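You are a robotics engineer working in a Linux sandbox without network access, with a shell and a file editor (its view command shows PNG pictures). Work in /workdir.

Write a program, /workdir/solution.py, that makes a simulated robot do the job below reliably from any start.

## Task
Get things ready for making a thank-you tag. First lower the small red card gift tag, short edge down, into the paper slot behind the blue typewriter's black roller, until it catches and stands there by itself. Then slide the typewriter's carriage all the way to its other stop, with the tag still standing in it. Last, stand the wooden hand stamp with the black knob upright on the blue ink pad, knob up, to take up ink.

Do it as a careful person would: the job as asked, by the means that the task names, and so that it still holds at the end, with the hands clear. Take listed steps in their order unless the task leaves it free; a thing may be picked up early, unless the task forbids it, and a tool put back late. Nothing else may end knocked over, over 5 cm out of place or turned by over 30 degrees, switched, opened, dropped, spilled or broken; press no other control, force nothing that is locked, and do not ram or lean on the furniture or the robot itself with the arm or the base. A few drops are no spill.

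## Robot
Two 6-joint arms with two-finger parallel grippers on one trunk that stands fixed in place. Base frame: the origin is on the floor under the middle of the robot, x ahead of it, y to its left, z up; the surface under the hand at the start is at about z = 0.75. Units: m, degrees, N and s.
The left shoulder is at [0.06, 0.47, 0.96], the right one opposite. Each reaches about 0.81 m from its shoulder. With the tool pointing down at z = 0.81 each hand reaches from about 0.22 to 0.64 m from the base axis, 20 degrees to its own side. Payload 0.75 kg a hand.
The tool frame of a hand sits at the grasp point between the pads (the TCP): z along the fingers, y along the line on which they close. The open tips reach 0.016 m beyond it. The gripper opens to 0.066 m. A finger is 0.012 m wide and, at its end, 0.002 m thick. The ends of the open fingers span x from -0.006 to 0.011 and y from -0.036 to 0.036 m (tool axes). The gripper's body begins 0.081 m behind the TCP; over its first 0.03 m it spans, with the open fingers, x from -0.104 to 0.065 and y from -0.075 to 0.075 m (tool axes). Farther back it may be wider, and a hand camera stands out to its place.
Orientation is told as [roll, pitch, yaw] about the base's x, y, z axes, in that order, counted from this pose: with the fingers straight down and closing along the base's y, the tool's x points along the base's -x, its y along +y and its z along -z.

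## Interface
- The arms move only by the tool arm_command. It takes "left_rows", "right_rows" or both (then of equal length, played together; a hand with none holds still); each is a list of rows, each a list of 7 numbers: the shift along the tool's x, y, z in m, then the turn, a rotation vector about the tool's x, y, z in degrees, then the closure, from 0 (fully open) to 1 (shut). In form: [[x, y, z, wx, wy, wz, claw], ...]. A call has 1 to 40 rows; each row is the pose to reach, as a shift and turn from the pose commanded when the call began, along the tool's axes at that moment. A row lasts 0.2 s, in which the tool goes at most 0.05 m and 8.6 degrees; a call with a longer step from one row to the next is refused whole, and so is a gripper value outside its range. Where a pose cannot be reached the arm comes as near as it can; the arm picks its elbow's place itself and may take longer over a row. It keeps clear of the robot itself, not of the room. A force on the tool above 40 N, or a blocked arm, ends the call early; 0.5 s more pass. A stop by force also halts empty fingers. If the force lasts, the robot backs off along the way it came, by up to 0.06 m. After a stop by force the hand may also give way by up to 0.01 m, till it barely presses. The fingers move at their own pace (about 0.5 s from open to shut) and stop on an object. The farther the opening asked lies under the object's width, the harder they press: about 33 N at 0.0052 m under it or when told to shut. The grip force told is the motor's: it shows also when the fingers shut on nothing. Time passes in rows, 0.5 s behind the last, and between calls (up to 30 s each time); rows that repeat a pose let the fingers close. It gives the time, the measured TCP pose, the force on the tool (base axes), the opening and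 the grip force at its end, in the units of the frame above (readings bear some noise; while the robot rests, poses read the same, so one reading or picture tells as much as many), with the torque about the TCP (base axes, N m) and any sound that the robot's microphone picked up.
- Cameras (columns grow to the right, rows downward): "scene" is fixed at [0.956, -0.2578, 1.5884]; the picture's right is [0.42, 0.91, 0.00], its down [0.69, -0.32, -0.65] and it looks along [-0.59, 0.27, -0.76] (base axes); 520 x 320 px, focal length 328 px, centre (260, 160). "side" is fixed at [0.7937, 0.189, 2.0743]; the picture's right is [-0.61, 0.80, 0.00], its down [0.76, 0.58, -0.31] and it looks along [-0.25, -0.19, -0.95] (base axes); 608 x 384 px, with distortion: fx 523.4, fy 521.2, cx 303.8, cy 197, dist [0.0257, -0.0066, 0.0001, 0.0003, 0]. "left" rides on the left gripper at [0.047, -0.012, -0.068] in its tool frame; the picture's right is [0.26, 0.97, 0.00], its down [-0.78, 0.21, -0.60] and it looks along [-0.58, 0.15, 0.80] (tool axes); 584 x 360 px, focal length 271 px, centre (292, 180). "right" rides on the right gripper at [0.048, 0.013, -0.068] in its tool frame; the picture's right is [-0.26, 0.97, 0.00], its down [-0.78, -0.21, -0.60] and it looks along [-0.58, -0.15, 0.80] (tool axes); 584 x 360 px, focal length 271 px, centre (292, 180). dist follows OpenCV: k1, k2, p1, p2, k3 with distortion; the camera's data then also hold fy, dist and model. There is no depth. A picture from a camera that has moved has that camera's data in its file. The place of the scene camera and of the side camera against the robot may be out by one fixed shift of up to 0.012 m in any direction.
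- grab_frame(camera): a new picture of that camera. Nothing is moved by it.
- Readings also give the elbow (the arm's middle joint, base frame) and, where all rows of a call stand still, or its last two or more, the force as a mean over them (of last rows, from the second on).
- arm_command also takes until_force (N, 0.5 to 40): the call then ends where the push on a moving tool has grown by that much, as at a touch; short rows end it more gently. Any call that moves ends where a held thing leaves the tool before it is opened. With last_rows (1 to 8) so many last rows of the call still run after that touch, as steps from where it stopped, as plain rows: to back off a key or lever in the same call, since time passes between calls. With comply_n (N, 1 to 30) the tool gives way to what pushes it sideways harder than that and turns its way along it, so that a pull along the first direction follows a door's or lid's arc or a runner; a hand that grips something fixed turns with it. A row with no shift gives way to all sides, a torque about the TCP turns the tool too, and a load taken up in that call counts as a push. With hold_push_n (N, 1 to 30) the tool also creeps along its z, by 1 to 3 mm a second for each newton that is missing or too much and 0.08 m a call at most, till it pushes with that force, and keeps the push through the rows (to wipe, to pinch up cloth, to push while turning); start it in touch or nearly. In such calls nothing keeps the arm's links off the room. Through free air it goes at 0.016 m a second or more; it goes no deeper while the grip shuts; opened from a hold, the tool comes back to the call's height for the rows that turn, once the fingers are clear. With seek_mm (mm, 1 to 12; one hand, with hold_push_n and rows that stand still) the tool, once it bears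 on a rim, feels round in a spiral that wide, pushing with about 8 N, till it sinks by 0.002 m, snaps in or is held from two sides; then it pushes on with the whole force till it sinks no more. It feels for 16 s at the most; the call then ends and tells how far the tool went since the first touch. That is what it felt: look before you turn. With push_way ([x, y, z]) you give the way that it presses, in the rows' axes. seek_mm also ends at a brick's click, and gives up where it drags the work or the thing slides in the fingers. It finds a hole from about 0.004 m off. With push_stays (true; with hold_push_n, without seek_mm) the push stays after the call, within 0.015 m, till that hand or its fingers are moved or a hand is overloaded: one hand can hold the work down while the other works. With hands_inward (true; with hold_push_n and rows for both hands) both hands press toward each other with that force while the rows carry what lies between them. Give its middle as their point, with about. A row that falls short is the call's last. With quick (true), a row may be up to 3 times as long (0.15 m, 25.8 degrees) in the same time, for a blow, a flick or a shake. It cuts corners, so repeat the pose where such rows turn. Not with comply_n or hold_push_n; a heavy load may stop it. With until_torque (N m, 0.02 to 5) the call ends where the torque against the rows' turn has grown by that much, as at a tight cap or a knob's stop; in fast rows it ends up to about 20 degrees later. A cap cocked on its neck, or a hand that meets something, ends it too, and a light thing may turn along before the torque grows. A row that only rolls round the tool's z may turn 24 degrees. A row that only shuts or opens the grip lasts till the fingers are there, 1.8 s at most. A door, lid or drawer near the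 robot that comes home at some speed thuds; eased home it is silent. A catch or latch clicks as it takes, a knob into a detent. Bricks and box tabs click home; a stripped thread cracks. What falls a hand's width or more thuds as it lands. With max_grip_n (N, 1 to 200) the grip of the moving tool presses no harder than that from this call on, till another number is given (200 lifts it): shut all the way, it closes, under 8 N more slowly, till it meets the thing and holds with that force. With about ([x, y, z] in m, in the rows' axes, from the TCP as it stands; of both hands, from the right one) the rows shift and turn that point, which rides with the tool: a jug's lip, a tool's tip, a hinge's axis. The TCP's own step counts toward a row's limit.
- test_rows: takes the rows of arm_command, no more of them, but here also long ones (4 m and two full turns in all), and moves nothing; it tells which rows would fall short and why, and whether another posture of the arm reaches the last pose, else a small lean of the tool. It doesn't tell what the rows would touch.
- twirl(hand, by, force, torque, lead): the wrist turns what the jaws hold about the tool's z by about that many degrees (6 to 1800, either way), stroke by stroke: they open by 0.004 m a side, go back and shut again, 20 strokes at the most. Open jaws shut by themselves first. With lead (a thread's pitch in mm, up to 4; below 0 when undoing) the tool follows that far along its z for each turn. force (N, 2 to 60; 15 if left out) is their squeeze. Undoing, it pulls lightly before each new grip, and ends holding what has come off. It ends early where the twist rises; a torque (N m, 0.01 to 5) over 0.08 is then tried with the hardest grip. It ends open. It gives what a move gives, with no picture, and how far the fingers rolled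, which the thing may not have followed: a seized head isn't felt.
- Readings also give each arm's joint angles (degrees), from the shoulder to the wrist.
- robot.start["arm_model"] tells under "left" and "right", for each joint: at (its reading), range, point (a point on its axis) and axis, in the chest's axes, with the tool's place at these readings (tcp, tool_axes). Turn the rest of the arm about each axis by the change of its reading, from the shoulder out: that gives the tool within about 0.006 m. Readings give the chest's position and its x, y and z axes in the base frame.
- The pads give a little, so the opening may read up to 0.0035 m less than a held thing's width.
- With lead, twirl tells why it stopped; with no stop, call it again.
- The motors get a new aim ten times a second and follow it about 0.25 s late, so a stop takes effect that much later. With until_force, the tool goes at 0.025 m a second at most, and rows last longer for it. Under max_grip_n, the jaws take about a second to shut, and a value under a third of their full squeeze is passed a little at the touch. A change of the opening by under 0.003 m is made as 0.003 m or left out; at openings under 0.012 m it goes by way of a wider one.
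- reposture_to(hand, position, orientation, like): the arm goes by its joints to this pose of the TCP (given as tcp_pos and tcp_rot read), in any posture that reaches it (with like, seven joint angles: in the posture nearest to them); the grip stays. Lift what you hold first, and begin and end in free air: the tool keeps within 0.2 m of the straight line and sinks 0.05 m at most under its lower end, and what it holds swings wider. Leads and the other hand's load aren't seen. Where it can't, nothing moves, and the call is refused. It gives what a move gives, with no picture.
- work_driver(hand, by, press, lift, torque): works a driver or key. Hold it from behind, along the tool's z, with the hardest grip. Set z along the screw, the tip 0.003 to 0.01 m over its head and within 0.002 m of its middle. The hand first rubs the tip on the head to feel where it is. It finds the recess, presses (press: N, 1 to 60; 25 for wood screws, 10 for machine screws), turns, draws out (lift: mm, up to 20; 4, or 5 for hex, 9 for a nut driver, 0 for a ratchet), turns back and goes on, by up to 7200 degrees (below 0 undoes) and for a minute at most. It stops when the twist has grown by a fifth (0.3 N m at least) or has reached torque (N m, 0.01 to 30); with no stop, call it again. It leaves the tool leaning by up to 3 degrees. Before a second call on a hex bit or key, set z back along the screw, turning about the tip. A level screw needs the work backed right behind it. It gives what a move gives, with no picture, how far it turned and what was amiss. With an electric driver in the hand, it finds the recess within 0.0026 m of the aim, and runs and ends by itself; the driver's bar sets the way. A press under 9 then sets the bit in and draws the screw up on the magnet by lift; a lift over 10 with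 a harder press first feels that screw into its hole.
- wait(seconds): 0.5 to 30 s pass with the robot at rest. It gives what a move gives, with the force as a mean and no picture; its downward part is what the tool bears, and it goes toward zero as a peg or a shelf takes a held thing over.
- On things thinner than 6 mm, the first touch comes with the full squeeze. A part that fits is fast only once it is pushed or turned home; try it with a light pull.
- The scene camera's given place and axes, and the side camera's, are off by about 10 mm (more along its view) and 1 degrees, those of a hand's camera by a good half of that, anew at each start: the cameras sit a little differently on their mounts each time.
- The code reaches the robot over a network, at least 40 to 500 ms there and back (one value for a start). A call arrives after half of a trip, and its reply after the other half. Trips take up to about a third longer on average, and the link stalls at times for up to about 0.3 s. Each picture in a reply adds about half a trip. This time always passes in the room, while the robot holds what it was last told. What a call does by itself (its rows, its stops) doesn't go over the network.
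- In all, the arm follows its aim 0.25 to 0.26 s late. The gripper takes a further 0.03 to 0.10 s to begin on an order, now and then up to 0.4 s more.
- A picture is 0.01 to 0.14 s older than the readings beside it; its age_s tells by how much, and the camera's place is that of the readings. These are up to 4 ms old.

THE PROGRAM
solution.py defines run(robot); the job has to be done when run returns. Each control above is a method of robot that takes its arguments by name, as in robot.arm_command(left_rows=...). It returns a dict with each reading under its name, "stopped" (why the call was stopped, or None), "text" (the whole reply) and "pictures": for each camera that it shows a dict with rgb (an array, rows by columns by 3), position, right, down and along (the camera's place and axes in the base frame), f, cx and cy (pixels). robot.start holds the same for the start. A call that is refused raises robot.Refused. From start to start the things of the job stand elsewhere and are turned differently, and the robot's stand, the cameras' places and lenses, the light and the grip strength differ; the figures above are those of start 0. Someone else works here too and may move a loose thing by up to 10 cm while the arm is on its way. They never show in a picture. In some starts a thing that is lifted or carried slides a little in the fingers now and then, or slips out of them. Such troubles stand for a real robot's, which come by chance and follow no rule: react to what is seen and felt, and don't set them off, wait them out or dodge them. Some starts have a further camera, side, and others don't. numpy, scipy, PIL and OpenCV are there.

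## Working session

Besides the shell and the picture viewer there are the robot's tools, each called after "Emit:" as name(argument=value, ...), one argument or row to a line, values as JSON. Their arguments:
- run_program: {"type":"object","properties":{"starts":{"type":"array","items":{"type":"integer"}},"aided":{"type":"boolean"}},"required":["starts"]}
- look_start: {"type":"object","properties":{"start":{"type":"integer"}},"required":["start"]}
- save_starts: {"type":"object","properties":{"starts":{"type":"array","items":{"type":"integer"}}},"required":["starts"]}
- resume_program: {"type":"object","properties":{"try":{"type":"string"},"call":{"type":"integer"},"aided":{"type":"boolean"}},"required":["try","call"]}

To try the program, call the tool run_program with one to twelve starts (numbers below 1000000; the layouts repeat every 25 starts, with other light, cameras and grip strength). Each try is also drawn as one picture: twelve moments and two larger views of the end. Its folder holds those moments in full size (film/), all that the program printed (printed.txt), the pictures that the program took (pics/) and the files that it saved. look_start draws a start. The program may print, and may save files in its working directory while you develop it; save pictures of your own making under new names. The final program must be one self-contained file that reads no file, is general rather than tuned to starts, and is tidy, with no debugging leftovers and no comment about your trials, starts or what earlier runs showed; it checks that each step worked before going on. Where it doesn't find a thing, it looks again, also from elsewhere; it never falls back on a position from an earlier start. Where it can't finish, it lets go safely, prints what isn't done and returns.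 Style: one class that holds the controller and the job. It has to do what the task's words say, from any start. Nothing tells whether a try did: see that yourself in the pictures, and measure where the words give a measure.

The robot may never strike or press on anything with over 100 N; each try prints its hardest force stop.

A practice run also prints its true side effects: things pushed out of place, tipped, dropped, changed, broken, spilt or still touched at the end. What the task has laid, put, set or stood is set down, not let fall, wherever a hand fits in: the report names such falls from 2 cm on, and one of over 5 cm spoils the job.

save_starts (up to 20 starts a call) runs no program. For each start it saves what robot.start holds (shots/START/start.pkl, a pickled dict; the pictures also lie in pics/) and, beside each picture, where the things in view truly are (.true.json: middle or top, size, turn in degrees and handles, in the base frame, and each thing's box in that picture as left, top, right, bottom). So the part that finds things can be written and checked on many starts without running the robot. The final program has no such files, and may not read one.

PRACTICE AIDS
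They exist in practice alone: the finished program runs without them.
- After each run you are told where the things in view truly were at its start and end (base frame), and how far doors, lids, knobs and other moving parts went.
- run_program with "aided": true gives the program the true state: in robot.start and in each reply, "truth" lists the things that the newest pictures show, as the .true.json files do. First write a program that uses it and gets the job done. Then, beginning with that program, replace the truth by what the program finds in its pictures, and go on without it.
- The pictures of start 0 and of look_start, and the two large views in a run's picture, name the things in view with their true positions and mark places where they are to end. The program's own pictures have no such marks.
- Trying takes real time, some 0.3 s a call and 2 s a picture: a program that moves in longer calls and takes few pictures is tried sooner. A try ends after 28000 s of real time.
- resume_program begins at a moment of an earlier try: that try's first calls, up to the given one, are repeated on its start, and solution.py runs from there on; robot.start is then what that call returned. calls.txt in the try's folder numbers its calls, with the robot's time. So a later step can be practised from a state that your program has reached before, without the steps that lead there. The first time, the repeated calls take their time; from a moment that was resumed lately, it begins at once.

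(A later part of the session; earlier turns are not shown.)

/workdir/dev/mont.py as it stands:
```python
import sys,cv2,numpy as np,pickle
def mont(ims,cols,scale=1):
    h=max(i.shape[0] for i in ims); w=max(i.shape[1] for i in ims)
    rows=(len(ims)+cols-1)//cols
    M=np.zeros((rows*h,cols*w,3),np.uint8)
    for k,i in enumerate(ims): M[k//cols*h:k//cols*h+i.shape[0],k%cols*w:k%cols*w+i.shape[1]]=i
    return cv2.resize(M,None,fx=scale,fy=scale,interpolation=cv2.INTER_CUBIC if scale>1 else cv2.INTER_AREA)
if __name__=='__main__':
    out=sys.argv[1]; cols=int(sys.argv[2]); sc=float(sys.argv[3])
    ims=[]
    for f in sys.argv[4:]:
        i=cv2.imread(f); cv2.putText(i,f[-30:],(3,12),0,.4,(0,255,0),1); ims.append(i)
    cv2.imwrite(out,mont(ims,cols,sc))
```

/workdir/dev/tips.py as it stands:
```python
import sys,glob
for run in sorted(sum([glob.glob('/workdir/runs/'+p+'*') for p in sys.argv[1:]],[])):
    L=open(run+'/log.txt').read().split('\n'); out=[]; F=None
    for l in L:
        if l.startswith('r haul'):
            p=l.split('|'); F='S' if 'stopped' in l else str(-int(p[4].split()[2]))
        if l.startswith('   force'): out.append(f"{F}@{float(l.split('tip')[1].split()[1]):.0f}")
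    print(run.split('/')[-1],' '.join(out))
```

Emit:
run_program(
  starts=[50,1,32,56,57,58],
)

```text
start 50: the program ran to its end; ended at 76 s after 45 calls; force stops 0; side effects: typewriter carriage was not taken as far as it goes; picture: runs/044_start50/film.png
truly, at the start (base frame, m): gift tag middle [0.58, -0.33, 0.819], turned -90.0 degrees; typewriter paper slot top [0.536, -0.05, 0.833], turned -90.0 degrees; typewriter carriage middle [0.519, -0.048, 0.846], slid to 0.0 (shut 0.0, open 0.09); thanks stamp middle [0.274, 0.17, 0.784], turned 156.0 degrees; blue ink pad middle [0.665, 0.217, 0.757], turned 18.0 degrees; digit 8 key middle [0.378, -0.095, 0.819], slid to -0.0 (shut 0.0, open 0.009); digit 9 key middle [0.378, -0.117, 0.819], slid to -0.0 (shut 0.0, open 0.009); digit 7 key middle [0.378, -0.072, 0.819], slid to -0.0 (shut 0.0, open 0.009); letter i key middle [0.357, -0.106, 0.81], slid to -0.0 (shut 0.0, open 0.009); digit 0 key middle [0.378, -0.14, 0.819], slid to -0.0 (shut 0.0, open 0.009); letter u key middle [0.357, -0.084, 0.81], slid to -0.0 (shut 0.0, open 0.009); letter o key middle [0.357, -0.129, 0.81], slid to -0.0 (shut 0.0, open 0.009); digit 6 key middle [0.378, -0.05, 0.819], slid to -0.0 (shut 0.0, open 0.009); letter y key middle [0.357, -0.061, 0.81], slid to -0.0 (shut 0.0, open 0.009); letter p key middle [0.357, -0.151, 0.81], slid to -0.0 (shut 0.0, open 0.009); letter j key middle [0.336, -0.095, 0.801], slid to -0.0 (shut 0.0, open 0.009)
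truly, at the end (base frame, m): gift tag middle [0.58, -0.33, 0.819], turned -90.0 degrees; typewriter paper slot top [0.536, -0.047, 0.833], turned -90.0 degrees; typewriter carriage middle [0.519, -0.045, 0.846], slid to 0.0028 (shut 0.0, open 0.09); thanks stamp middle [0.274, 0.17, 0.784], turned 156.0 degrees; blue ink pad middle [0.665, 0.217, 0.757], turned 18.0 degrees; gum arabic pot middle [0.58, -0.33, 0.784], turned -90.0 degrees; digit 0 key middle [0.378, -0.14, 0.819], slid to -0.0 (shut 0.0, open 0.009); digit 9 key middle [0.378, -0.117, 0.819], slid to -0.0 (shut 0.0, open 0.009); letter p key middle [0.357, -0.151, 0.81], slid to -0.0 (shut 0.0, open 0.009); digit 8 key middle [0.378, -0.095, 0.819], slid to -0.0 (shut 0.0, open 0.009); letter o key middle [0.357, -0.129, 0.81], slid to -0.0 (shut 0.0, open 0.009); letter i key middle [0.357, -0.106, 0.81], slid to -0.0 (shut 0.0, open 0.009); digit 7 key middle [0.378, -0.072, 0.819], slid to -0.0 (shut 0.0, open 0.009); letter l key middle [0.336, -0.14, 0.801], slid to -0.0 (shut 0.0, open 0.009); letter u key middle [0.357, -0.084, 0.81], slid to -0.0 (shut 0.0, open 0.009); typewriter middle [0.415, -0.05, 0.796], turned -90.0 degrees
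truly, parts that move: typewriter carriage slides from 0 (shut) to 90 (open) mm: 0 at the start, 0 to 2.8 on the way, 2.8 at the end; digit 8 key slides from 0 (shut) to 9 (open) mm: -0 at the start, -0 to -0 on the way, -0 at the end; digit 9 key slides from 0 (shut) to 9 (open) mm: -0 at the start, -0 to -0 on the way, -0 at the end; digit 7 key slides from 0 (shut) to 9 (open) mm: -0 at the start, -0 to -0 on the way, -0 at the end; letter i key slides from 0 (shut) to 9 (open) mm: -0 at the start, -0 to -0 on the way, -0 at the end; digit 0 key slides from 0 (shut) to 9 (open) mm: -0 at the start, -0 to -0 on the way, -0 at the end; letter u key slides from 0 (shut) to 9 (open) mm: -0 at the start, -0 to -0 on the way, -0 at the end; letter o key slides from 0 (shut) to 9 (open) mm: -0 at the start, -0 to -0 on the way, -0 at the end

start 1: the program ran to its end; ended at 78 s after 53 calls; force stops 0; side effects: none; picture: runs/044_start1/film.png
truly, at the start (base frame, m): gift tag middle [0.53, -0.28, 0.819], turned -90.0 degrees; typewriter paper slot top [0.486, 0.0, 0.833], turned -90.0 degrees; typewriter carriage middle [0.469, 0.002, 0.846], slid to 0.0 (shut 0.0, open 0.09); thanks stamp middle [0.422, 0.219, 0.784], turned 175.0 degrees; blue ink pad middle [0.568, 0.219, 0.757], turned 112.0 degrees; digit 0 key middle [0.328, -0.09, 0.819], slid to -0.0 (shut 0.0, open 0.009); digit 9 key middle [0.328, -0.068, 0.819], slid to -0.0 (shut 0.0, open 0.009); digit 8 key middle [0.328, -0.045, 0.819], slid to -0.0 (shut 0.0, open 0.009); letter o key middle [0.307, -0.079, 0.81], slid to -0.0 (shut 0.0, open 0.009); letter p key middle [0.307, -0.101, 0.81], slid to -0.0 (shut 0.0, open 0.009); letter i key middle [0.307, -0.056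, 0.81], slid to -0.0 (shut 0.0, open 0.009); digit 7 key middle [0.328, -0.023, 0.819], slid to -0.0 (shut 0.0, open 0.009); letter u key middle [0.307, -0.034, 0.81], slid to -0.0 (shut 0.0, open 0.009); letter l key middle [0.286, -0.09, 0.801], slid to -0.0 (shut 0.0, open 0.009); letter k key middle [0.286, -0.068, 0.801], slid to -0.0 (shut 0.0, open 0.009); digit 6 key middle [0.328, 0.0, 0.819], slid to -0.0 (shut 0.0, open 0.009)
truly, at the end (base frame, m): gift tag middle [0.53, -0.28, 0.819], turned -90.0 degrees; typewriter paper slot top [0.486, 0.09, 0.833], turned -90.0 degrees; typewriter carriage middle [0.469, 0.092, 0.846], slid to 0.09 (shut 0.0, open 0.09); thanks stamp middle [0.422, 0.219, 0.784], turned 175.0 degrees; blue ink pad middle [0.568, 0.219, 0.757], turned 112.0 degrees; digit 0 key middle [0.328, -0.09, 0.819], slid to -0.0 (shut 0.0, open 0.009); digit 9 key middle [0.328, -0.068, 0.819], slid to -0.0 (shut 0.0, open 0.009); digit 8 key middle [0.328, -0.045, 0.819], slid to -0.0 (shut 0.0, open 0.009); digit 7 key middle [0.328, -0.023, 0.819], slid to -0.0 (shut 0.0, open 0.009); letter p key middle [0.307, -0.101, 0.81], slid to -0.0 (shut 0.0, open 0.009); typewriter middle [0.365, 0.0, 0.796], turned -90.0 degrees; letter o key middle [0.307, -0.079, 0.81], slid to -0.0 (shut 0.0, open 0.009); digit 6 key middle [0.328, 0.0, 0.819], slid to -0.0 (shut 0.0, open 0.009); letter i key middle [0.307, -0.056, 0.81], slid to -0.0 (shut 0.0, open 0.009); letter u key middle [0.307, -0.034, 0.81], slid to -0.0 (shut 0.0, open 0.009); digit 5 key middle [0.328, 0.022, 0.819], slid to -0.0 (shut 0.0, open 0.009)
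truly, parts that move: typewriter carriage slides from 0 (shut) to 90 (open) mm: 0 at the start, 0 to 90 on the way, 90 at the end; digit 0 key slides from 0 (shut) to 9 (open) mm: -0 at the start, -0 to -0 on the way, -0 at the end; digit 9 key slides from 0 (shut) to 9 (open) mm: -0 at the start, -0 to -0 on the way, -0 at the end; digit 8 key slides from 0 (shut) to 9 (open) mm: -0 at the start, -0 to -0 on the way, -0 at the end; letter o key slides from 0 (shut) to 9 (open) mm: -0 at the start, -0 to -0 on the way, -0 at the end; letter p key slides from 0 (shut) to 9 (open) mm: -0 at the start, -0 to -0 on the way, -0 at the end; letter i key slides from 0 (shut) to 9 (open) mm: -0 at the start, -0 to -0 on the way, -0 at the end; digit 7 key slides from 0 (shut) to 9 (open) mm: -0 at the start, -0 to -0 on the way, -0 at the end

start 32: the program ran to its end; ended at 94 s after 61 calls; force stops 0; side effects: typewriter carriage was not taken as far as it goes; picture: runs/044_start32/film.png
truly, at the start (base frame, m): gift tag middle [0.58, -0.33, 0.819], turned -90.0 degrees; typewriter paper slot top [0.536, -0.05, 0.833], turned -90.0 degrees; typewriter carriage middle [0.519, -0.048, 0.846], slid to 0.0 (shut 0.0, open 0.09); thanks stamp middle [0.452, 0.22, 0.784], turned -128.0 degrees; blue ink pad middle [0.665, 0.221, 0.757], turned -44.0 degrees; digit 8 key middle [0.378, -0.095, 0.819], slid to -0.0 (shut 0.0, open 0.009); digit 9 key middle [0.378, -0.117, 0.819], slid to -0.0 (shut 0.0, open 0.009); digit 7 key middle [0.378, -0.072, 0.819], slid to -0.0 (shut 0.0, open 0.009); digit 0 key middle [0.378, -0.14, 0.819], slid to -0.0 (shut 0.0, open 0.009); digit 6 key middle [0.378, -0.05, 0.819], slid to -0.0 (shut 0.0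, open 0.009); letter i key middle [0.357, -0.106, 0.81], slid to -0.0 (shut 0.0, open 0.009); letter u key middle [0.357, -0.084, 0.81], slid to -0.0 (shut 0.0, open 0.009); letter o key middle [0.357, -0.129, 0.81], slid to -0.0 (shut 0.0, open 0.009); letter y key middle [0.357, -0.061, 0.81], slid to -0.0 (shut 0.0, open 0.009); digit 5 key middle [0.378, -0.027, 0.819], slid to -0.0 (shut 0.0, open 0.009); letter p key middle [0.357, -0.151, 0.81], slid to -0.0 (shut 0.0, open 0.009)
truly, at the end (base frame, m): gift tag middle [0.58, -0.33, 0.819], turned -90.0 degrees; typewriter paper slot top [0.536, -0.041, 0.833], turned -90.0 degrees; typewriter carriage middle [0.519, -0.039, 0.846], slid to 0.009 (shut 0.0, open 0.09); thanks stamp middle [0.452, 0.22, 0.784], turned -128.0 degrees; blue ink pad middle [0.665, 0.221, 0.757], turned -44.0 degrees; gum arabic pot middle [0.58, -0.33, 0.784], turned -90.0 degrees; digit 0 key middle [0.378, -0.14, 0.819], slid to -0.0 (shut 0.0, open 0.009); digit 9 key middle [0.378, -0.117, 0.819], slid to -0.0 (shut 0.0, open 0.009); letter p key middle [0.357, -0.151, 0.81], slid to -0.0 (shut 0.0, open 0.009); digit 8 key middle [0.378, -0.095, 0.819], slid to -0.0 (shut 0.0, open 0.009); letter o key middle [0.357, -0.129, 0.81], slid to -0.0 (shut 0.0, open 0.009); letter i key middle [0.357, -0.106, 0.81], slid to -0.0 (shut 0.0, open 0.009); digit 7 key middle [0.378, -0.072, 0.819], slid to -0.0 (shut 0.0, open 0.009); letter l key middle [0.336, -0.14, 0.801], slid to -0.0 (shut 0.0, open 0.009); typewriter middle [0.415, -0.05, 0.796], turned -90.0 degrees; letter u key middle [0.357, -0.084, 0.81], slid to -0.0 (shut 0.0, open 0.009)
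truly, parts that move: typewriter carriage slides from 0 (shut) to 90 (open) mm: 0 at the start, 0 to 9 on the way, 9 at the end; digit 8 key slides from 0 (shut) to 9 (open) mm: -0 at the start, -0 to -0 on the way, -0 at the end; digit 9 key slides from 0 (shut) to 9 (open) mm: -0 at the start, -0 to -0 on the way, -0 at the end; digit 7 key slides from 0 (shut) to 9 (open) mm: -0 at the start, -0 to -0 on the way, -0 at the end; digit 0 key slides from 0 (shut) to 9 (open) mm: -0 at the start, -0 to -0 on the way, -0 at the end; digit 6 key slides from 0 (shut) to 9 (open) mm: -0 at the start, -0 to -0 on the way, -0 at the end; letter i key slides from 0 (shut) to 9 (open) mm: -0 at the start, -0 to -0 on the way, -0 at the end; letter u key slides from 0 (shut) to 9 (open) mm: -0 at the start, -0 to -0 on the way, -0 at the end

start 56: the program ran to its end; ended at 84 s after 52 calls; force stops 0; side effects: none; picture: runs/044_start56/film.png
truly, at the start (base frame, m): gift tag middle [0.53, -0.33, 0.819], turned -90.0 degrees; typewriter paper slot top [0.486, -0.05, 0.833], turned -90.0 degrees; typewriter carriage middle [0.469, -0.048, 0.846], slid to 0.0 (shut 0.0, open 0.09); thanks stamp middle [0.31, 0.379, 0.784], turned -95.0 degrees; blue ink pad middle [0.5, 0.383, 0.757], turned 175.0 degrees; digit 6 key middle [0.328, -0.05, 0.819], slid to -0.0 (shut 0.0, open 0.009); digit 5 key middle [0.328, -0.028, 0.819], slid to -0.0 (shut 0.0, open 0.009); digit 7 key middle [0.328, -0.073, 0.819], slid to -0.0 (shut 0.0, open 0.009); digit 4 key middle [0.328, -0.005, 0.819], slid to -0.0 (shut 0.0, open 0.009); digit 8 key middle [0.328, -0.095, 0.819], slid to -0.0 (shut 0.0, open 0.009); digit 3 key middle [0.328, 0.017, 0.819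], slid to -0.0 (shut 0.0, open 0.009); letter t key middle [0.307, -0.039, 0.81], slid to -0.0 (shut 0.0, open 0.009); letter y key middle [0.307, -0.061, 0.81], slid to -0.0 (shut 0.0, open 0.009); letter r key middle [0.307, -0.016, 0.81], slid to -0.0 (shut 0.0, open 0.009); letter u key middle [0.307, -0.084, 0.81], slid to -0.0 (shut 0.0, open 0.009); letter e key middle [0.307, 0.006, 0.81], slid to -0.0 (shut 0.0, open 0.009)
truly, at the end (base frame, m): gift tag middle [0.53, -0.33, 0.819], turned -90.0 degrees; typewriter paper slot top [0.486, 0.04, 0.833], turned -90.0 degrees; typewriter carriage middle [0.469, 0.042, 0.846], slid to 0.09 (shut 0.0, open 0.09); thanks stamp middle [0.31, 0.379, 0.784], turned -95.0 degrees; blue ink pad middle [0.5, 0.383, 0.757], turned 175.0 degrees; digit 0 key middle [0.328, -0.14, 0.819], slid to -0.0 (shut 0.0, open 0.009); digit 9 key middle [0.328, -0.118, 0.819], slid to -0.0 (shut 0.0, open 0.009); digit 8 key middle [0.328, -0.095, 0.819], slid to -0.0 (shut 0.0, open 0.009); digit 7 key middle [0.328, -0.073, 0.819], slid to -0.0 (shut 0.0, open 0.009); typewriter middle [0.365, -0.05, 0.796], turned -90.0 degrees; letter p key middle [0.307, -0.151, 0.81], slid to -0.0 (shut 0.0, open 0.009); letter o key middle [0.307, -0.129, 0.81], slid to -0.0 (shut 0.0, open 0.009); digit 6 key middle [0.328, -0.05, 0.819], slid to -0.0 (shut 0.0, open 0.009); letter i key middle [0.307, -0.106, 0.81], slid to -0.0 (shut 0.0, open 0.009); letter u key middle [0.307, -0.084, 0.81], slid to -0.0 (shut 0.0, open 0.009); digit 5 key middle [0.328, -0.028, 0.819], slid to -0.0 (shut 0.0, open 0.009)
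truly, parts that move: typewriter carriage slides from 0 (shut) to 90 (open) mm: 0 at the start, 0 to 90 on the way, 90 at the end; digit 6 key slides from 0 (shut) to 9 (open) mm: -0 at the start, -0 to -0 on the way, -0 at the end; digit 5 key slides from 0 (shut) to 9 (open) mm: -0 at the start, -0 to -0 on the way, -0 at the end; digit 7 key slides from 0 (shut) to 9 (open) mm: -0 at the start, -0 to -0 on the way, -0 at the end; digit 4 key slides from 0 (shut) to 9 (open) mm: -0 at the start, -0 to -0 on the way, -0 at the end; digit 8 key slides from 0 (shut) to 9 (open) mm: -0 at the start, -0 to -0 on the way, -0 at the end; digit 3 key slides from 0 (shut) to 9 (open) mm: -0 at the start, -0 to -0 on the way, -0 at the end; letter t key slides from 0 (shut) to 9 (open) mm: -0 at the start, -0 to -0 on the way, -0 at the end

start 57: the program ran to its end; ended at 87 s after 54 calls; force stops 0; side effects: none; picture: runs/044_start57/film.png
truly, at the start (base frame, m): gift tag middle [0.58, -0.33, 0.819], turned -90.0 degrees; typewriter paper slot top [0.536, -0.05, 0.833], turned -90.0 degrees; typewriter carriage middle [0.519, -0.048, 0.846], slid to 0.0 (shut 0.0, open 0.09); thanks stamp middle [0.452, 0.22, 0.784], turned -128.0 degrees; blue ink pad middle [0.665, 0.221, 0.757], turned -44.0 degrees; digit 1 key middle [0.378, 0.063, 0.819], slid to -0.0 (shut 0.0, open 0.009); digit 2 key middle [0.378, 0.04, 0.819], slid to -0.0 (shut 0.0, open 0.009); letter q key middle [0.357, 0.051, 0.81], slid to -0.0 (shut 0.0, open 0.009); letter w key middle [0.357, 0.029, 0.81], slid to -0.0 (shut 0.0, open 0.009); digit 3 key middle [0.378, 0.018, 0.819], slid to -0.0 (shut 0.0, open 0.009); letter a key middle [0.336, 0.04, 0.801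], slid to -0.0 (shut 0.0, open 0.009); letter e key middle [0.357, 0.006, 0.81], slid to -0.0 (shut 0.0, open 0.009); letter s key middle [0.336, 0.018, 0.801], slid to -0.0 (shut 0.0, open 0.009); digit 4 key middle [0.378, -0.005, 0.819], slid to -0.0 (shut 0.0, open 0.009); letter z key middle [0.315, 0.029, 0.792], slid to -0.0 (shut 0.0, open 0.009); letter r key middle [0.357, -0.016, 0.81], slid to -0.0 (shut 0.0, open 0.009)
truly, at the end (base frame, m): gift tag middle [0.58, -0.33, 0.819], turned -90.0 degrees; typewriter paper slot top [0.536, 0.04, 0.833], turned -90.0 degrees; typewriter carriage middle [0.519, 0.042, 0.846], slid to 0.09 (shut 0.0, open 0.09); thanks stamp middle [0.452, 0.22, 0.784], turned -128.0 degrees; blue ink pad middle [0.665, 0.221, 0.757], turned -44.0 degrees; digit 0 key middle [0.378, -0.14, 0.819], slid to -0.0 (shut 0.0, open 0.009); digit 9 key middle [0.378, -0.117, 0.819], slid to -0.0 (shut 0.0, open 0.009); digit 8 key middle [0.378, -0.095, 0.819], slid to -0.0 (shut 0.0, open 0.009); digit 7 key middle [0.378, -0.072, 0.819], slid to -0.0 (shut 0.0, open 0.009); letter p key middle [0.357, -0.151, 0.81], slid to -0.0 (shut 0.0, open 0.009); typewriter middle [0.415, -0.05, 0.796], turned -90.0 degrees; letter o key middle [0.357, -0.129, 0.81], slid to -0.0 (shut 0.0, open 0.009); letter i key middle [0.357, -0.106, 0.81], slid to -0.0 (shut 0.0, open 0.009); digit 6 key middle [0.378, -0.05, 0.819], slid to -0.0 (shut 0.0, open 0.009); letter u key middle [0.357, -0.084, 0.81], slid to -0.0 (shut 0.0, open 0.009); digit 5 key middle [0.378, -0.027, 0.819], slid to -0.0 (shut 0.0, open 0.009)
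truly, parts that move: typewriter carriage slides from 0 (shut) to 90 (open) mm: 0 at the start, 0 to 90 on the way, 90 at the end; digit 1 key slides from 0 (shut) to 9 (open) mm: -0 at the start, -0 to -0 on the way, -0 at the end; digit 2 key slides from 0 (shut) to 9 (open) mm: -0 at the start, -0 to -0 on the way, -0 at the end; letter q key slides from 0 (shut) to 9 (open) mm: -0 at the start, -0 to -0 on the way, -0 at the end; letter w key slides from 0 (shut) to 9 (open) mm: -0 at the start, -0 to -0 on the way, -0 at the end; digit 3 key slides from 0 (shut) to 9 (open) mm: -0 at the start, -0 to -0 on the way, -0 at the end; letter a key slides from 0 (shut) to 9 (open) mm: -0 at the start, -0 to -0 on the way, -0 at the end; letter e key slides from 0 (shut) to 9 (open) mm: -0 at the start, -0 to -0 on the way, -0 at the end

start 58: the program ran to its end; ended at 116 s after 64 calls; force stops 1, the hardest at 40 N; side effects: typewriter carriage was not taken as far as it goes; picture: runs/044_start58/film.png
truly, at the start (base frame, m): gift tag middle [0.53, -0.33, 0.819], turned -90.0 degrees; typewriter paper slot top [0.486, -0.05, 0.833], turned -90.0 degrees; typewriter carriage middle [0.469, -0.048, 0.846], slid to 0.0 (shut 0.0, open 0.09); thanks stamp middle [0.333, 0.181, 0.784], turned -110.0 degrees; blue ink pad middle [0.519, 0.255, 0.757], turned -25.0 degrees; digit 7 key middle [0.328, -0.073, 0.819], slid to -0.0 (shut 0.0, open 0.009); digit 8 key middle [0.328, -0.095, 0.819], slid to -0.0 (shut 0.0, open 0.009); digit 6 key middle [0.328, -0.05, 0.819], slid to -0.0 (shut 0.0, open 0.009); digit 9 key middle [0.328, -0.118, 0.819], slid to -0.0 (shut 0.0, open 0.009); digit 5 key middle [0.328, -0.028, 0.819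], slid to -0.0 (shut 0.0, open 0.009); digit 0 key middle [0.328, -0.14, 0.819], slid to -0.0 (shut 0.0, open 0.009); digit 4 key middle [0.328, -0.005, 0.819], slid to -0.0 (shut 0.0, open 0.009); letter u key middle [0.307, -0.084, 0.81], slid to -0.0 (shut 0.0, open 0.009); letter y key middle [0.307, -0.061, 0.81], slid to -0.0 (shut 0.0, open 0.009); letter i key middle [0.307, -0.106, 0.81], slid to -0.0 (shut 0.0, open 0.009); letter o key middle [0.307, -0.129, 0.81], slid to -0.0 (shut 0.0, open 0.009)
truly, at the end (base frame, m): gift tag middle [0.53, -0.33, 0.819], turned -90.0 degrees; typewriter paper slot top [0.46, 0.031, 0.833], turned -94.0 degrees; typewriter carriage middle [0.443, 0.035, 0.846], slid to 0.076 (shut 0.0, open 0.09); thanks stamp middle [0.333, 0.181, 0.784], turned -110.0 degrees; blue ink pad middle [0.519, 0.255, 0.757], turned -25.0 degrees; digit 0 key middle [0.289, -0.122, 0.819], slid to -0.0 (shut 0.0, open 0.009); digit 9 key middle [0.291, -0.099, 0.819], slid to -0.0 (shut 0.0, open 0.009); digit 8 key middle [0.293, -0.077, 0.819], slid to -0.0 (shut 0.0, open 0.009); typewriter middle [0.333, -0.035, 0.796], turned -94.0 degrees; digit 7 key middle [0.295, -0.055, 0.819], slid to -0.0 (shut 0.0, open 0.009); digit 6 key middle [0.296, -0.032, 0.819], slid to -0.0 (shut 0.0, open 0.009); letter p key middle [0.268, -0.132, 0.81], slid to -0.0 (shut 0.0, open 0.009); letter o key middle [0.269, -0.109, 0.81], slid to -0.0 (shut 0.0, open 0.009); letter i key middle [0.271, -0.087, 0.81], slid to -0.0 (shut 0.0, open 0.009); digit 5 key middle [0.298, -0.01, 0.819], slid to -0.0 (shut 0.0, open 0.009); letter u key middle [0.273, -0.064, 0.81], slid to -0.0 (shut 0.0, open 0.009)
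truly, parts that move: typewriter carriage slides from 0 (shut) to 90 (open) mm: 0 at the start, 0 to 76 on the way, 76 at the end; digit 7 key slides from 0 (shut) to 9 (open) mm: -0 at the start, -0 to -0 on the way, -0 at the end; digit 8 key slides from 0 (shut) to 9 (open) mm: -0 at the start, -0 to -0 on the way, -0 at the end; digit 6 key slides from 0 (shut) to 9 (open) mm: -0 at the start, -0 to -0 on the way, -0 at the end; digit 9 key slides from 0 (shut) to 9 (open) mm: -0 at the start, -0 to -0 on the way, -0 at the end; digit 5 key slides from 0 (shut) to 9 (open) mm: -0 at the start, -0 to -0 on the way, -0 at the end; digit 0 key slides from 0 (shut) to 9 (open) mm: -0 at the start, -0 to -0 on the way, -0 at the end; digit 4 key slides from 0 (shut) to 9 (open) mm: -0 at the start, -0 to -0 on the way, -0 at the end
Traceback (most recent call last):
  File "/workdir/dev/x_tip4.py", line 8, in go
    try: j.run()
         ~~~~~^^
  File "/workdir/dev/x_tip4.py", line 5, in run
    s.survey(); s.push_carriage()
                ~~~~~~~~~~~~~~~^^
  File "/workdir/dev/x_tip.py", line 54, in push_carriage
    self.watch_typewriter("right")
    ~~~~~~~~~~~~~~~~~~~~~^^^^^^^^^
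  File "/workdir/src/sol.py", line 875, in watch_typewriter
    raise Trouble("the typewriter does not show where it was")
sol.Trouble: the typewriter does not show where it was
```

```bash
cd /workdir && python3 dev/tips.py 044; grep 'r haul\|   force' runs/044_start58/log.txt | paste - - | sed 's/  */ /g' | cut -c1-200; grep -n 'np.arange(0.1' src/*.py
```

```text
044_start1 13@-1 13@-1 14@-1 16@-1 17@1 20@4 17@8 15@13 16@18 14@24 15@30 15@36 15@41 14@47 19@53 17@58 19@64 19@69 25@74 23@80 26@84 30@90 32@90 31@89 31@89
044_start32 11@0 12@0 14@0 18@0 19@1 21@1 24@1 24@1 26@2 27@2 28@2 31@3 33@3 34@4 35@5 37@6 37@6 37@6 37@6 38@7 38@7 38@7 38@8 38@8 38@8 38@8 37@8 37@9 35@10 35@10 37@10
044_start50 10@-0 12@0 15@0 16@0 18@0 21@1 23@1 25@1 26@1 28@1 30@2 30@2 33@2 35@2 36@3 36@3
044_start56 10@0 12@0 14@1 14@4 14@8 15@13 12@19 13@24 12@30 13@36 12@41 14@47 12@53 14@58 13@64 13@69 14@75 17@79 17@85 21@90 23@91 27@91 28@91
044_start57 12@0 12@-0 13@0 16@0 17@1 17@3 17@8 17@14 19@20 20@24 19@29 16@36 20@40 17@46 19@52 22@56 19@62 20@68 23@73 22@79 18@86 25@91 30@91 28@91 26@91
044_start58 -1@15 -1@27 -2@40 0@51 4@56 6@59 8@60 9@62 11@64 12@66 13@66 11@68 12@69 15@71 15@74 18@75 20@76 19@78 22@79 20@81 22@82 24@83 27@84 29@85 31@85 S@92 20@99 18@99 12@99 S@103 6@109 -1@108 0@107 -5@107
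r haul 463 -219 859 | e -1.9 8.8 -2.3 0.6 | q 18 26 105 56 48 62 | lag -0.13 1.60 0.17 -0.33 -0.04 0.14 | F 8 1 -3 M 0.07 0.27 0.34 t 48 	 force 6 aim 6.1 tip -2.1 14.9 -2.3
r haul 463 -204 859 | e -1.7 6.4 -2.6 0.4 | q 20 26 105 58 45 61 | lag -0.18 1.65 0.12 -0.41 0.33 0.26 | F 7 1 -2 M 0.04 0.21 0.30 t 50 	 force 4.0 aim 20.9 tip -1.8 27.3 -2.6
r haul 463 -191 859 | e -1.0 6.6 -2.4 0.4 | q 22 26 105 59 42 60 | lag -0.14 1.68 -0.04 -0.59 0.20 0.36 | F 10 2 -3 M 0.07 0.21 0.38 t 52 	 force 4.0 aim 33.3 tip -1.1 39.9 -2.5
r haul 462 -179 859 | e -0.1 4.8 -1.3 0.6 | q 23 26 106 61 40 59 | lag -0.50 1.58 0.03 -0.25 0.45 -0.28 | F 8 0 -2 M -0.01 0.25 0.35 t 54 	 force 4.0 aim 45.9 tip -0.2 50.8 -1.2
r haul 462 -168 859 | e 4.0 -0.6 -0.7 0.6 | q 24 26 106 62 38 58 | lag -1.20 1.43 0.09 -0.39 0.24 -0.28 | F 9 -4 2 M 0.02 0.23 0.37 t 56 	 force 4.0 aim 56.8 tip 4.1 56.2 -0.6
r haul 462 -163 859 | e 5.1 -3.1 -1.0 1.0 | q 25 26 106 63 36 58 | lag -1.39 1.30 0.27 -0.55 -0.10 -0.17 | F 9 -6 -0 M 0.05 0.20 0.39 t 57 	 force 4.1 aim 62.2 tip 5.4 59.0 -1.0
r haul 462 -160 859 | e 5.2 -4.9 -0.9 0.9 | q 25 26 106 63 36 58 | lag -1.84 1.29 0.29 -0.71 -0.38 0.24 | F 9 -8 -2 M 0.00 0.21 0.33 t 59 	 force 5.1 aim 65.0 tip 5.5 60.1 -0.9
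r haul 462 -159 859 | e 5.4 -3.7 -0.5 1.0 | q 25 26 106 63 36 57 | lag -1.89 1.25 0.27 -0.75 -0.73 0.12 | F 7 -9 0 M -0.07 0.10 0.22 t 60 	 force 6.9 aim 66.1 tip 5.7 62.4 -0.6
r haul 462 -156 859 | e 5.3 -4.4 -0.5 0.9 | q 25 26 106 63 35 57 | lag -2.19 1.19 0.38 -0.93 -0.80 -0.01 | F 6 -11 -4 M -0.12 0.25 0.35 t 62 	 force 8.2 aim 68.4 tip 5.6 63.9 -0.5
r haul 462 -155 859 | e 5.4 -4.2 -0.3 0.9 | q 26 26 106 63 35 57 | lag -2.43 1.21 0.37 -0.84 -0.88 -0.13 | F 8 -12 -2 M -0.20 0.04 0.16 t 63 	 force 9.8 aim 69.9 tip 5.7 65.6 -0.3
r haul 462 -153 859 | e 5.5 -5.7 -0.2 0.9 | q 26 26 106 64 35 57 | lag -2.90 1.19 0.45 -0.84 -0.55 -0.05 | F 8 -13 -4 M -0.04 0.21 0.37 t 65 	 force 11.3 aim 71.6 tip 5.7 65.9 -0.2
r haul 462 -153 859 | e 5.5 -4.1 -0.5 1.2 | q 26 26 106 64 34 57 | lag -2.90 1.21 0.48 -0.72 -1.13 0.33 | F 13 -11 -5 M 0.12 0.32 0.21 t 66 	 force 13.3 aim 71.9 tip 5.8 67.8 -0.5
r haul 462 -151 859 | e 5.5 -4.5 -0.1 1.0 | q 26 26 106 64 34 56 | lag -3.27 1.18 0.59 -0.44 -1.20 -0.60 | F 16 -12 -4 M -0.15 0.17 0.23 t 68 	 force 14.8 aim 73.8 tip 5.8 69.2 -0.0
r haul 462 -150 859 | e 5.4 -4.1 -0.1 1.3 | q 26 26 106 64 34 57 | lag -3.39 1.18 0.54 -0.46 -1.28 0.25 | F 10 -15 -5 M 0.13 0.36 0.17 t 69 	 force 16.4 aim 75.2 tip 5.8 71.1 -0.1
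r haul 462 -148 859 | e 5.7 -3.2 0.1 1.2 | q 27 26 105 64 33 56 | lag -3.47 1.19 0.48 -0.84 -1.62 0.22 | F 11 -15 -5 M -0.07 0.27 0.26 t 71 	 force 17.9 aim 77.1 tip 6.1 73.8 0.1
r haul 462 -145 859 | e 5.7 -4.4 -0.1 1.2 | q 27 26 105 65 33 56 | lag -3.81 1.18 0.55 -1.14 -1.53 0.46 | F 4 -18 -5 M -0.40 -0.36 -0.35 t 72 	 force 19.0 aim 79.8 tip 6.0 75.3 -0.2
r haul 462 -143 859 | e 5.4 -5.3 0.2 1.1 | q 27 26 105 65 33 56 | lag -4.21 1.13 0.62 -1.23 -1.30 0.66 | F 6 -20 -5 M -0.17 0.03 0.11 t 74 	 force 20.6 aim 81.3 tip 5.7 75.9 0.2
r haul 462 -143 859 | e 6.0 -3.9 0.2 1.0 | q 27 26 105 65 33 56 | lag -4.40 1.29 0.50 -0.74 -1.34 -0.06 | F 13 -19 -4 M -0.15 0.32 0.29 t 75 	 force 22.5 aim 81.9 tip 6.3 78.1 0.2
r haul 462 -141 859 | e 6.0 -4.7 0.3 1.1 | q 28 26 105 65 32 56 | lag -4.71 1.25 0.53 -0.82 -1.04 0.26 | F 9 -22 -6 M 0.14 0.31 0.11 t 77 	 force 23.9 aim 84.1 tip 6.3 79.3 0.3
r haul 462 -139 859 | e 6.1 -4.8 0.3 1.1 | q 28 26 105 66 32 55 | lag -4.98 1.24 0.64 -0.68 -1.21 -0.06 | F 14 -20 -4 M -0.12 0.26 0.29 t 78 	 force 25.6 aim 85.3 tip 6.4 80.6 0.3
r haul 462 -138 859 | e 6.2 -4.6 0.6 1.3 | q 28 26 105 66 32 56 | lag -5.18 1.21 0.63 -0.69 -1.47 0.32 | F 13 -22 -5 M 0.00 0.17 0.12 t 80 	 force 27.3 aim 86.6 tip 6.6 81.9 0.6
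r haul 462 -137 859 | e 6.1 -5.3 0.8 1.0 | q 28 26 105 66 32 55 | lag -5.58 1.19 0.68 -0.86 -1.34 0.09 | F 13 -24 -4 M -0.16 0.15 0.18 t 81 	 force 28.9 aim 87.9 tip 6.4 82.7 0.8
r haul 462 -136 859 | e 6.2 -5.1 0.5 1.0 | q 28 26 105 66 32 55 | lag -5.87 1.28 0.60 -0.92 -1.20 0.06 | F 13 -27 -4 M -0.08 0.21 0.33 t 83 	 force 30.9 aim 88.7 tip 6.5 83.6 0.5
r haul 461 -135 859 | e 6.4 -4.9 0.7 1.2 | q 28 26 105 66 31 56 | lag -6.08 1.25 0.63 -1.15 -1.31 0.59 | F 12 -29 -4 M -0.05 0.23 0.34 t 84 	 force 32.7 aim 89.6 tip 6.7 84.6 0.7
r haul 461 -134 859 | e 6.4 -5.4 0.8 1.1 | q 28 26 105 66 31 55 | lag -5.12 0.00 0.00 0.00 0.00 0.00 | F 12 -31 -5 M -0.07 0.27 0.23 t 86 	 force 34.5 aim 90.6 tip 6.7 85.3 0.8
r haul 461 -134 859 | e 6.0 0.5 5.1 1.4 | q 29 27 104 68 32 54 | lag 0.00 0.00 0.00 0.00 0.00 0.00 | F 2 2 0 M -0.22 -0.26 -0.16 t 88 stopped in row 9 (right hand): the arm was blocked (hand on someth
r haul 461 -129 859 | e 5.5 2.8 5.5 1.1 | q 30 26 104 66 30 55 | lag -5.61 1.10 0.01 -1.12 -1.21 0.99 | F 20 -20 -9 M 0.19 0.29 0.10 t 93 	 force 35.5 aim 96.0 tip 5.8 98.8 5.6
r haul 461 -129 859 | e 5.3 3.0 5.5 1.0 | q 30 26 104 66 30 56 | lag -4.98 1.11 -0.01 -1.73 -2.14 1.43 | F 18 -18 -12 M -0.30 -0.41 -0.79 t 94 	 force 34.2 aim 96.0 tip 5.6 99.0 5.6
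r haul 461 -129 859 | e 5.3 3.1 5.5 1.0 | q 30 26 104 66 30 56 | lag -3.44 0.00 0.00 0.00 0.00 0.00 | F 22 -12 -10 M -0.39 -0.21 -0.31 t 96 	 force 32.8 aim 96.0 tip 5.6 99.1 5.6
r haul 461 -129 859 | e 1.8 6.9 8.6 1.7 | q 30 26 104 68 31 54 | lag 0.00 0.00 0.00 0.00 0.00 0.00 | F 1 1 0 M 0.04 0.04 -0.04 t 98 stopped in row 8 (right hand): the force on the tool passed its limi
r haul 461 -129 859 | e -0.6 12.5 8.0 1.5 | q 31 26 104 67 29 55 | lag -2.87 0.95 -0.15 -0.10 -1.11 0.19 | F 14 -6 -6 M -0.05 -0.37 -0.59 t 102 	 force 28.3 aim 96.0 tip -0.6 108.6 8.2
r haul 461 -129 859 | e -1.0 12.1 8.3 1.6 | q 31 26 104 67 30 54 | lag -2.00 0.91 -0.19 0.04 -1.59 -0.00 | F 17 1 -8 M -0.37 -0.40 -0.50 t 103 	 force 23.0 aim 96.0 tip -1.0 108.3 8.5
r haul 461 -129 859 | e -1.8 11.1 8.2 1.1 | q 31 26 104 67 30 55 | lag -1.36 0.84 -0.30 -0.48 -0.88 0.93 | F 7 -0 -8 M -0.11 -0.32 -0.64 t 105 	 force 17.9 aim 96.0 tip -1.9 107.3 8.4
r haul 461 -129 859 | e -1.3 10.9 8.5 1.6 | q 31 26 104 67 30 54 | lag -0.71 0.79 -0.25 -0.29 -0.35 0.11 | F 18 5 -4 M 0.07 0.21 0.24 t 107 	 force 13.2 aim 96.0 tip -1.4 107.1 8.7
src/p2_models.py:16:    x, y = np.meshgrid(np.arange(0.1, 0.9, 0.004), np.arange(-0.75, 0.75, 0.004))
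src/sol.py:298:    x, y = np.meshgrid(np.arange(0.1, 0.9, 0.004), np.arange(-0.75, 0.75, 0.004))
```

View /workdir/runs/044_start58/film.png

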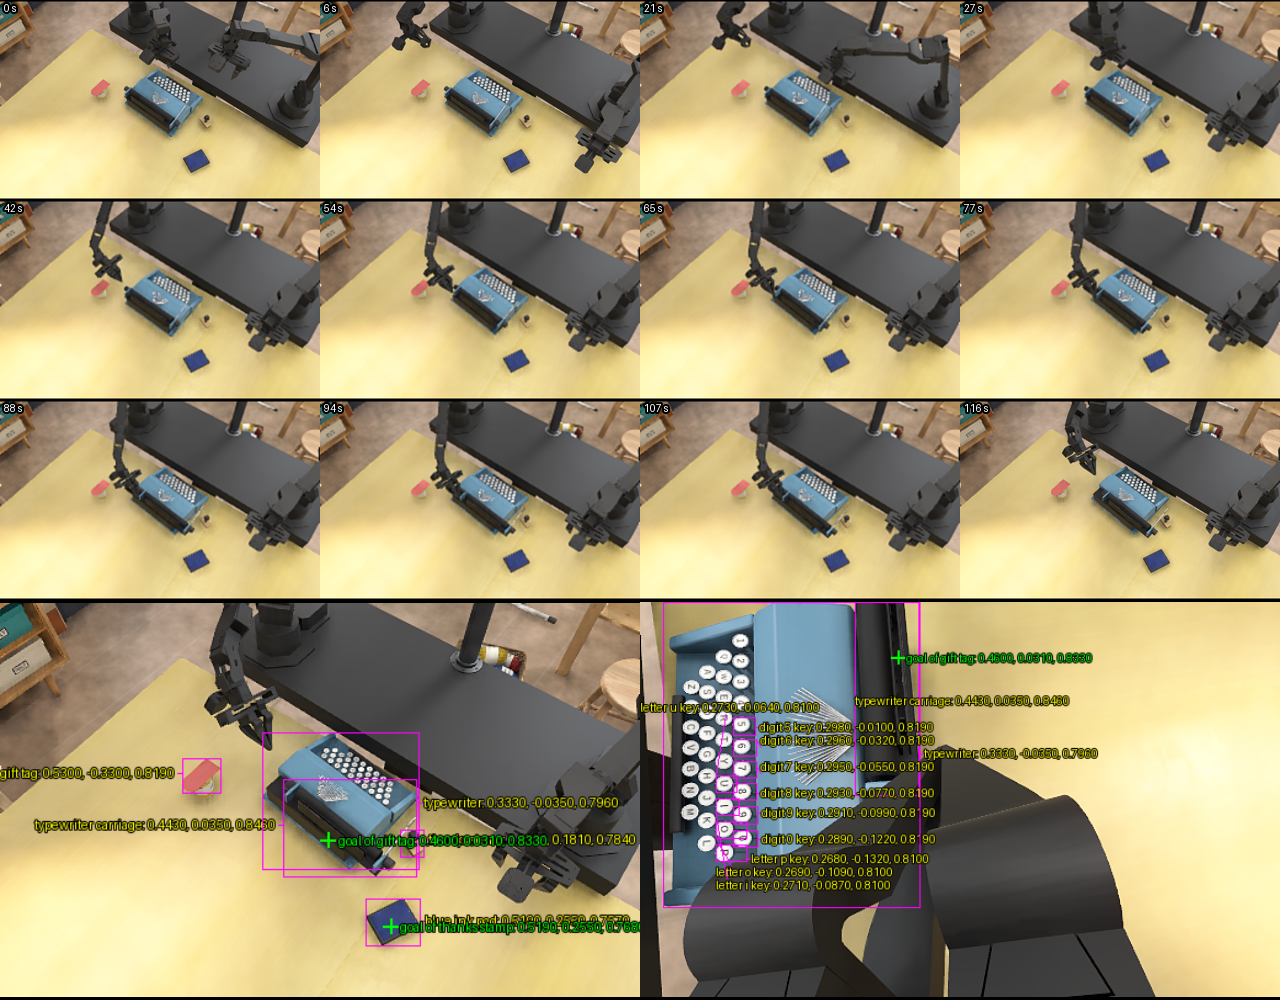

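```bash
cd /workdir && sed -n 30,52p runs/044_start58/log.txt | cut -c1-190; cat runs/044_start58/calls.txt | sed -n 18,32p | tr '\n' ';'; python3 dev/mont.py view/m.png 3 0.42 runs/044_start58/v09.jpg runs/044_start58/v10.jpg runs/044_start58/v11.jpg; echo; grep -n -B12 -A3 'r haul' runs/018_start1/log.txt | head -50 | cut -c1-190
```

```text
   fit  typewriter 0.96 484.6 -49.1 750.6 rot   0.1   0.0  -0.2 | q   0.1   0.4  -0.1   0.3   0.5   4.8 | h  -0.0   0.5  -0.2   0.2   0.1   0.1
   fit  carriage   0.98 travel 0.1 | q  -0.1   0.4  -0.0   0.5   0.5   4.6 | h  -0.1   0.5  -0.2   0.1   0.1   0.1
r swing   384  -249  1000 | e   0.2   0.6 -13.2 2.2 | q    26     3   102    19    69   -74 | lag  0.23  1.92 -0.04 -0.39  0.15  0.43 | F    15     9     3  t 31 
PIC 8 right survey sight_typewriter
   fit  typewriter 0.99 485.0 -47.8 750.5 rot   0.2   0.0  -0.3 | q  -0.0   0.6  -0.3   0.7   0.3   4.7 | h  -0.6  -0.3  -0.6   0.5   0.2   0.2
   fit  carriage   0.95 travel 0.0 | q  -0.1   0.5  -0.2   0.7   0.2   4.6 | h  -0.7  -0.1  -0.5   0.6   0.1   0.2
r swing   380  -420  1000 | e   2.2   1.8  -9.8 1.5 | q     9    -4   108     0    77     3 | lag  0.07  1.73 -0.01  0.33 -0.39 -0.65 | F    15     3     1  t 34 
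ROLL 13.393535800519823 [' 15.5  25.8 105.4  56.5  49.5  61.2', ' 22.3  25.7 106.0  62.0  40.4  57.5', ' 29.0  26.7 105.1  68.1  31.5  52.8']
r swing   463  -245   998 | e  -4.1  -3.0  -6.2 1.2 | q    12    13    96    44    69    83 | lag -0.07  0.01  0.84 -0.75  0.21  0.05 | F   -15    -5    -2  t 36 
r grip 0 0.0 19.1 F   -14    -2    -4 
PIC 9 right go push_carriage
   fit  typewriter 0.93 484.1 -48.3 750.6 rot   0.1   0.1  -0.2 | q  -0.2   0.4  -0.3   0.9   0.5   4.4 | h   0.2   0.0   0.8   0.5   0.4   0.1
   fit  carriage   0.90 travel 0.1 | q  -0.2   0.4  -0.2   0.9   0.4   4.4 | h  -0.1   0.0   0.2   0.5   0.5   0.2
r glide   462  -237   888 | e  -1.5  -2.6  -0.2 0.2 | q    14    22   104    51    55    67 | lag -0.45 -0.15  0.11 -0.58  0.47  0.11 | F     4    -0     6  t 42 
PIC 10 right go push_carriage
   fit  typewriter 0.94 485.6 -48.1 750.5 rot   0.1   0.1  -0.1 | q  -0.3   0.6  -0.6   0.9   0.6   4.3 | h  -0.3  -0.3   1.3   0.3   0.5   0.0
   fit  carriage   0.93 travel 0.1 | q  -0.3   0.6  -0.6   0.9   0.6   4.3 | h  -0.7  -0.1   1.4   0.4   0.6   0.1
r glide   463  -233   859 | e  -0.3  -1.3  -0.3 0.4 | q    14    26   105    54    52    63 | lag -0.57  0.10 -0.21 -0.70  0.94  0.28 | F     2    -2     5  t 44 
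PIC 11 right go push_carriage
r haul   463  -219   859 | e  -1.9   8.8  -2.3 0.6 | q    18    26   105    56    48    62 | lag -0.13  1.60  0.17 -0.33 -0.04  0.14 | F     8     1    -3 M  0.07  0.27  0.34 t 48 
   force 6 aim 6.1 tip  -2.1  14.9  -2.3
TRUE
r haul   463  -204   859 | e  -1.7   6.4  -2.6 0.4 | q    20    26   105    58    45    61 | lag -0.18  1.65  0.12 -0.41  0.33  0.26 | F     7     1    -2 M  0.04  0.21  0.30 t 50 
18 38.5 s arm_command;19 38.9 s grab_frame;20 41.7 s arm_command;21 42.1 s grab_frame;22 44.4 s arm_command;23 44.7 s grab_frame;24 47.6 s arm_command;25 49.6 s arm_command;26 51.7 s arm_command;27 53.7 s arm_command;28 55.5 s arm_command;29 57.1 s arm_command;30 58.8 s arm_command;31 60.2 s arm_command;32 61.9 s arm_command;
163-l glide   434   245  1000 | e  -0.9   1.1   0.2 0.3 | q    21    14    85    22    81    92 | lag -0.23  2.10  1.17 -0.03 -0.38 -0.04 | F    -1     1   -10  t 154 
164-PIC 36 left
165-   refi stamp      0.96 434.3 246.3 949.1 rot  -0.3  -0.7  -4.3 err   0.7  -1.2  -3.9  -0.1  -1.2   0.3 | q   0.1   0.4  -1.1  -1.7   1.3  -3.0 | h  -1.1  -0.2   6.0   0.3   0.1   0.2
166-r glide   467  -183   959 | e   1.1   0.5   2.8 0.6 | q    23    20    90    36    61    94 | lag  0.27  2.46 -0.34 -0.60  0.23  0.40 | F    17     8    -0  t 157 
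167-r grip 0.045 0.0454 0.0 F    11     4    -3 
168-r glide   467  -169   899 | e  -0.8  -0.3   0.7 0.2 | q    25    25    94    39    53    88 | lag -0.16 -0.01  0.03 -0.51  0.15  0.27 | F     3     1     5  t 160 
169-PIC 37 right
170-   fit  typewriter 0.81 488.8  -0.8 752.7 rot  -0.5  -0.0   0.2 | q  -0.1  -0.1  -0.2   0.9  -1.0   3.0 | h   0.5  -0.3  -0.8   0.4  -0.0   0.0
171-   fit  carriage   0.67 travel 0.5 | q  -0.1  -0.1  -0.1   0.9  -1.0   3.0 | h   0.2  -0.5  -1.7   0.2   0.2  -0.0
172-r glide   467  -154   859 | e  -1.0   0.1  -1.0 0.2 | q    27    31    94    42    49    86 | lag -0.04  0.00  1.15 -0.51 -0.15  0.38 | F   -13    -8     3  t 166 
173-r grip 0 0.0258 16.9 F   -13    -8     4 
174-   TEXT ['stopped in row 4 (right hand): the held thing left the tool; the commanded pose is now the measured one']
175:r haul   467  -123   858 | e  -7.6 -16.0  -9.4 1.7 | q    29    32    92    42    48    87 | lag  0.00  0.00  0.00  0.00  0.00  0.00 | F     1     1    -1 M  0.08 -0.22 -0.24 t 170 stopp
176-r relax   459  -139   849 | e  -0.1   0.3   1.8 0.3 | q    29    32    92    41    49    87 | lag  0.10  1.14  0.34 -0.43  0.12  0.15 | F     3    -0    -7  t 171 
177-r grip 0.04 0.04 0.1 F     6     3    -7 
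178-r glide   459  -158   902 | e   2.9   1.4  15.8 2.0 | q    26    24    92    38    55    90 | lag  0.23  0.99  0.58 -0.09 -0.16 -0.19 | F    -0     2    -9  t 174 
--
199-   fit  typewriter 0.00 488.7  -0.7 752.7 rot  -0.5   0.0   0.2 | q  -0.1  -0.1  -0.1   0.9  -1.0   3.0 | h   0.2  -0.5  -1.7   0.2   0.2  -0.0
200-   find typewriter 0.86 463.9  29.9 750.8 rot  -0.1   0.1   3.3 | q  -0.1  -0.1  -0.1   0.9  -1.0   3.0 | h   0.0  -0.4  -1.4   0.2   0.2  -0.0
201-   fit  carriage   0.73 travel 9.0 | q  -0.1  -0.1  -0.1   1.0  -1.0   3.0 | h  -0.1  -0.5  -1.1   0.3   0.2   0.0
202-   refi carriage   0.74 travel 8.4 | q  -0.1  -0.1  -0.1   1.0  -1.0   3.0 | h  -0.2  -0.5  -1.0   0.4   0.3   0.1
203-r glide   450  -147   957 | e   0.2  -0.8   2.6 0.1 | q    28    21    88    35    61    96 | lag -0.26 -1.05 -0.76 -0.57  0.91  0.39 | F     4     0     6  t 219 
204-r grip 0.045 0.045 0.0 F     3     0     5 
205-r glide   449  -132   897 | e   0.3   0.3   1.8 0.2 | q    30    27    91    39    53    91 | lag -0.19 -1.04 -0.77 -0.63  0.82  0.67 | F     4     2     6  t 222 
206-PIC 41 right
207-   fit  typewriter 0.88 464.2  29.5 751.8 rot  -0.3  -0.2   3.2 | q  -0.0   0.0  -0.3   0.9  -0.9   2.9 | h  -0.0  -0.6  -0.3   0.3   0.3  -0.0
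208-   fit  carriage   0.74 travel 9.4 | q  -0.0   0.0  -0.2   0.9  -1.0   3.0 | h  -0.2  -0.9  -0.5   0.1   0.4   0.0
209-r glide   449  -117   857 | e  -0.3   0.4   1.1 0.2 | q    31    32    91    41    48    88 | lag -0.09 -1.14  0.39 -0.63  0.51  0.58 | F   -11    -8     3  t 226 
210-r grip 0 0.0258 17.9 F   -14    -9     3 
211:r haul   448   -85   857 | e   0.1  -4.4  -0.2 1.0 | q    34    34    87    39    48    93 | lag -2.90 -1.35  1.19 -1.67  0.04 -0.32 | F   -13   -29     4 M -0.03  0.08 -0.12 t 230 
212:r haul   446   -58   857 | e  -0.2  -0.3  -0.3 1.1 | q    38    37    82    37    48    98 | lag -4.03 -1.02  0.82 -2.29  0.11  0.25 | F    -6   -33     3 M  0.00  0.52  0.20 t 232 
213-   TEXT ['stopped in row 5 (right hand): the force on the tool passed its limit at 40 N (the readings are from after the stop); the commanded pose is now the measured one']
214:r haul   445   -32   857 | e  -0.0  -0.8  -0.2 1.4 | q    40    39    77    34    48   102 | lag  0.00  0.00  0.00  0.00  0.00  0.00 | F     3     1     4 M  0.05 -0.35 -0.16 t 234 stopp
215-   TEXT ['stopped in row 7 (right hand): the force on the tool passed its limit at 40 N (the readings are from after the stop); the commanded pose is now the measured one']
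216:r haul   445   -30   857 | e   0.1  -2.8  -0.2 1.3 | q    40    39    77    35    48   102 | lag  0.00  0.00  0.00  0.00  0.00  0.00 | F     2     2     2 M  0.02 -0.26 -0.13 t 237 stopp
217-   TEXT ['stopped in row 7 (right hand): the force on the tool passed its limit at 40 N (the readings are from after the stop); the commanded pose is now the measured one']
218:r haul   445   -29   857 | e   0.1  -4.0  -0.2 1.5 | q    40    39    77    34    48   103 | lag  0.00  0.00  0.00  0.00  0.00  0.00 | F     2     1     2 M  0.10 -0.36 -0.23 t 239 stopp
219-r relax   445   -33   857 | e   0.0  -0.0   0.0 0.1 | q    40    39    77    34    48   103 | lag  0.06  0.18 -0.10 -0.35  0.26  0.12 | F     9     6     3  t 240 
220-r grip 0.04 0.0398 0.1 F     9     6     0 
221-r glide   446   -53   907 | e   0.4  -0.1  -2.6 0.3 | q    38    33    78    32    53   105 | lag  0.15  1.71 -0.82  0.06  0.20 -0.32 | F    16    14    -4  t 243 
```

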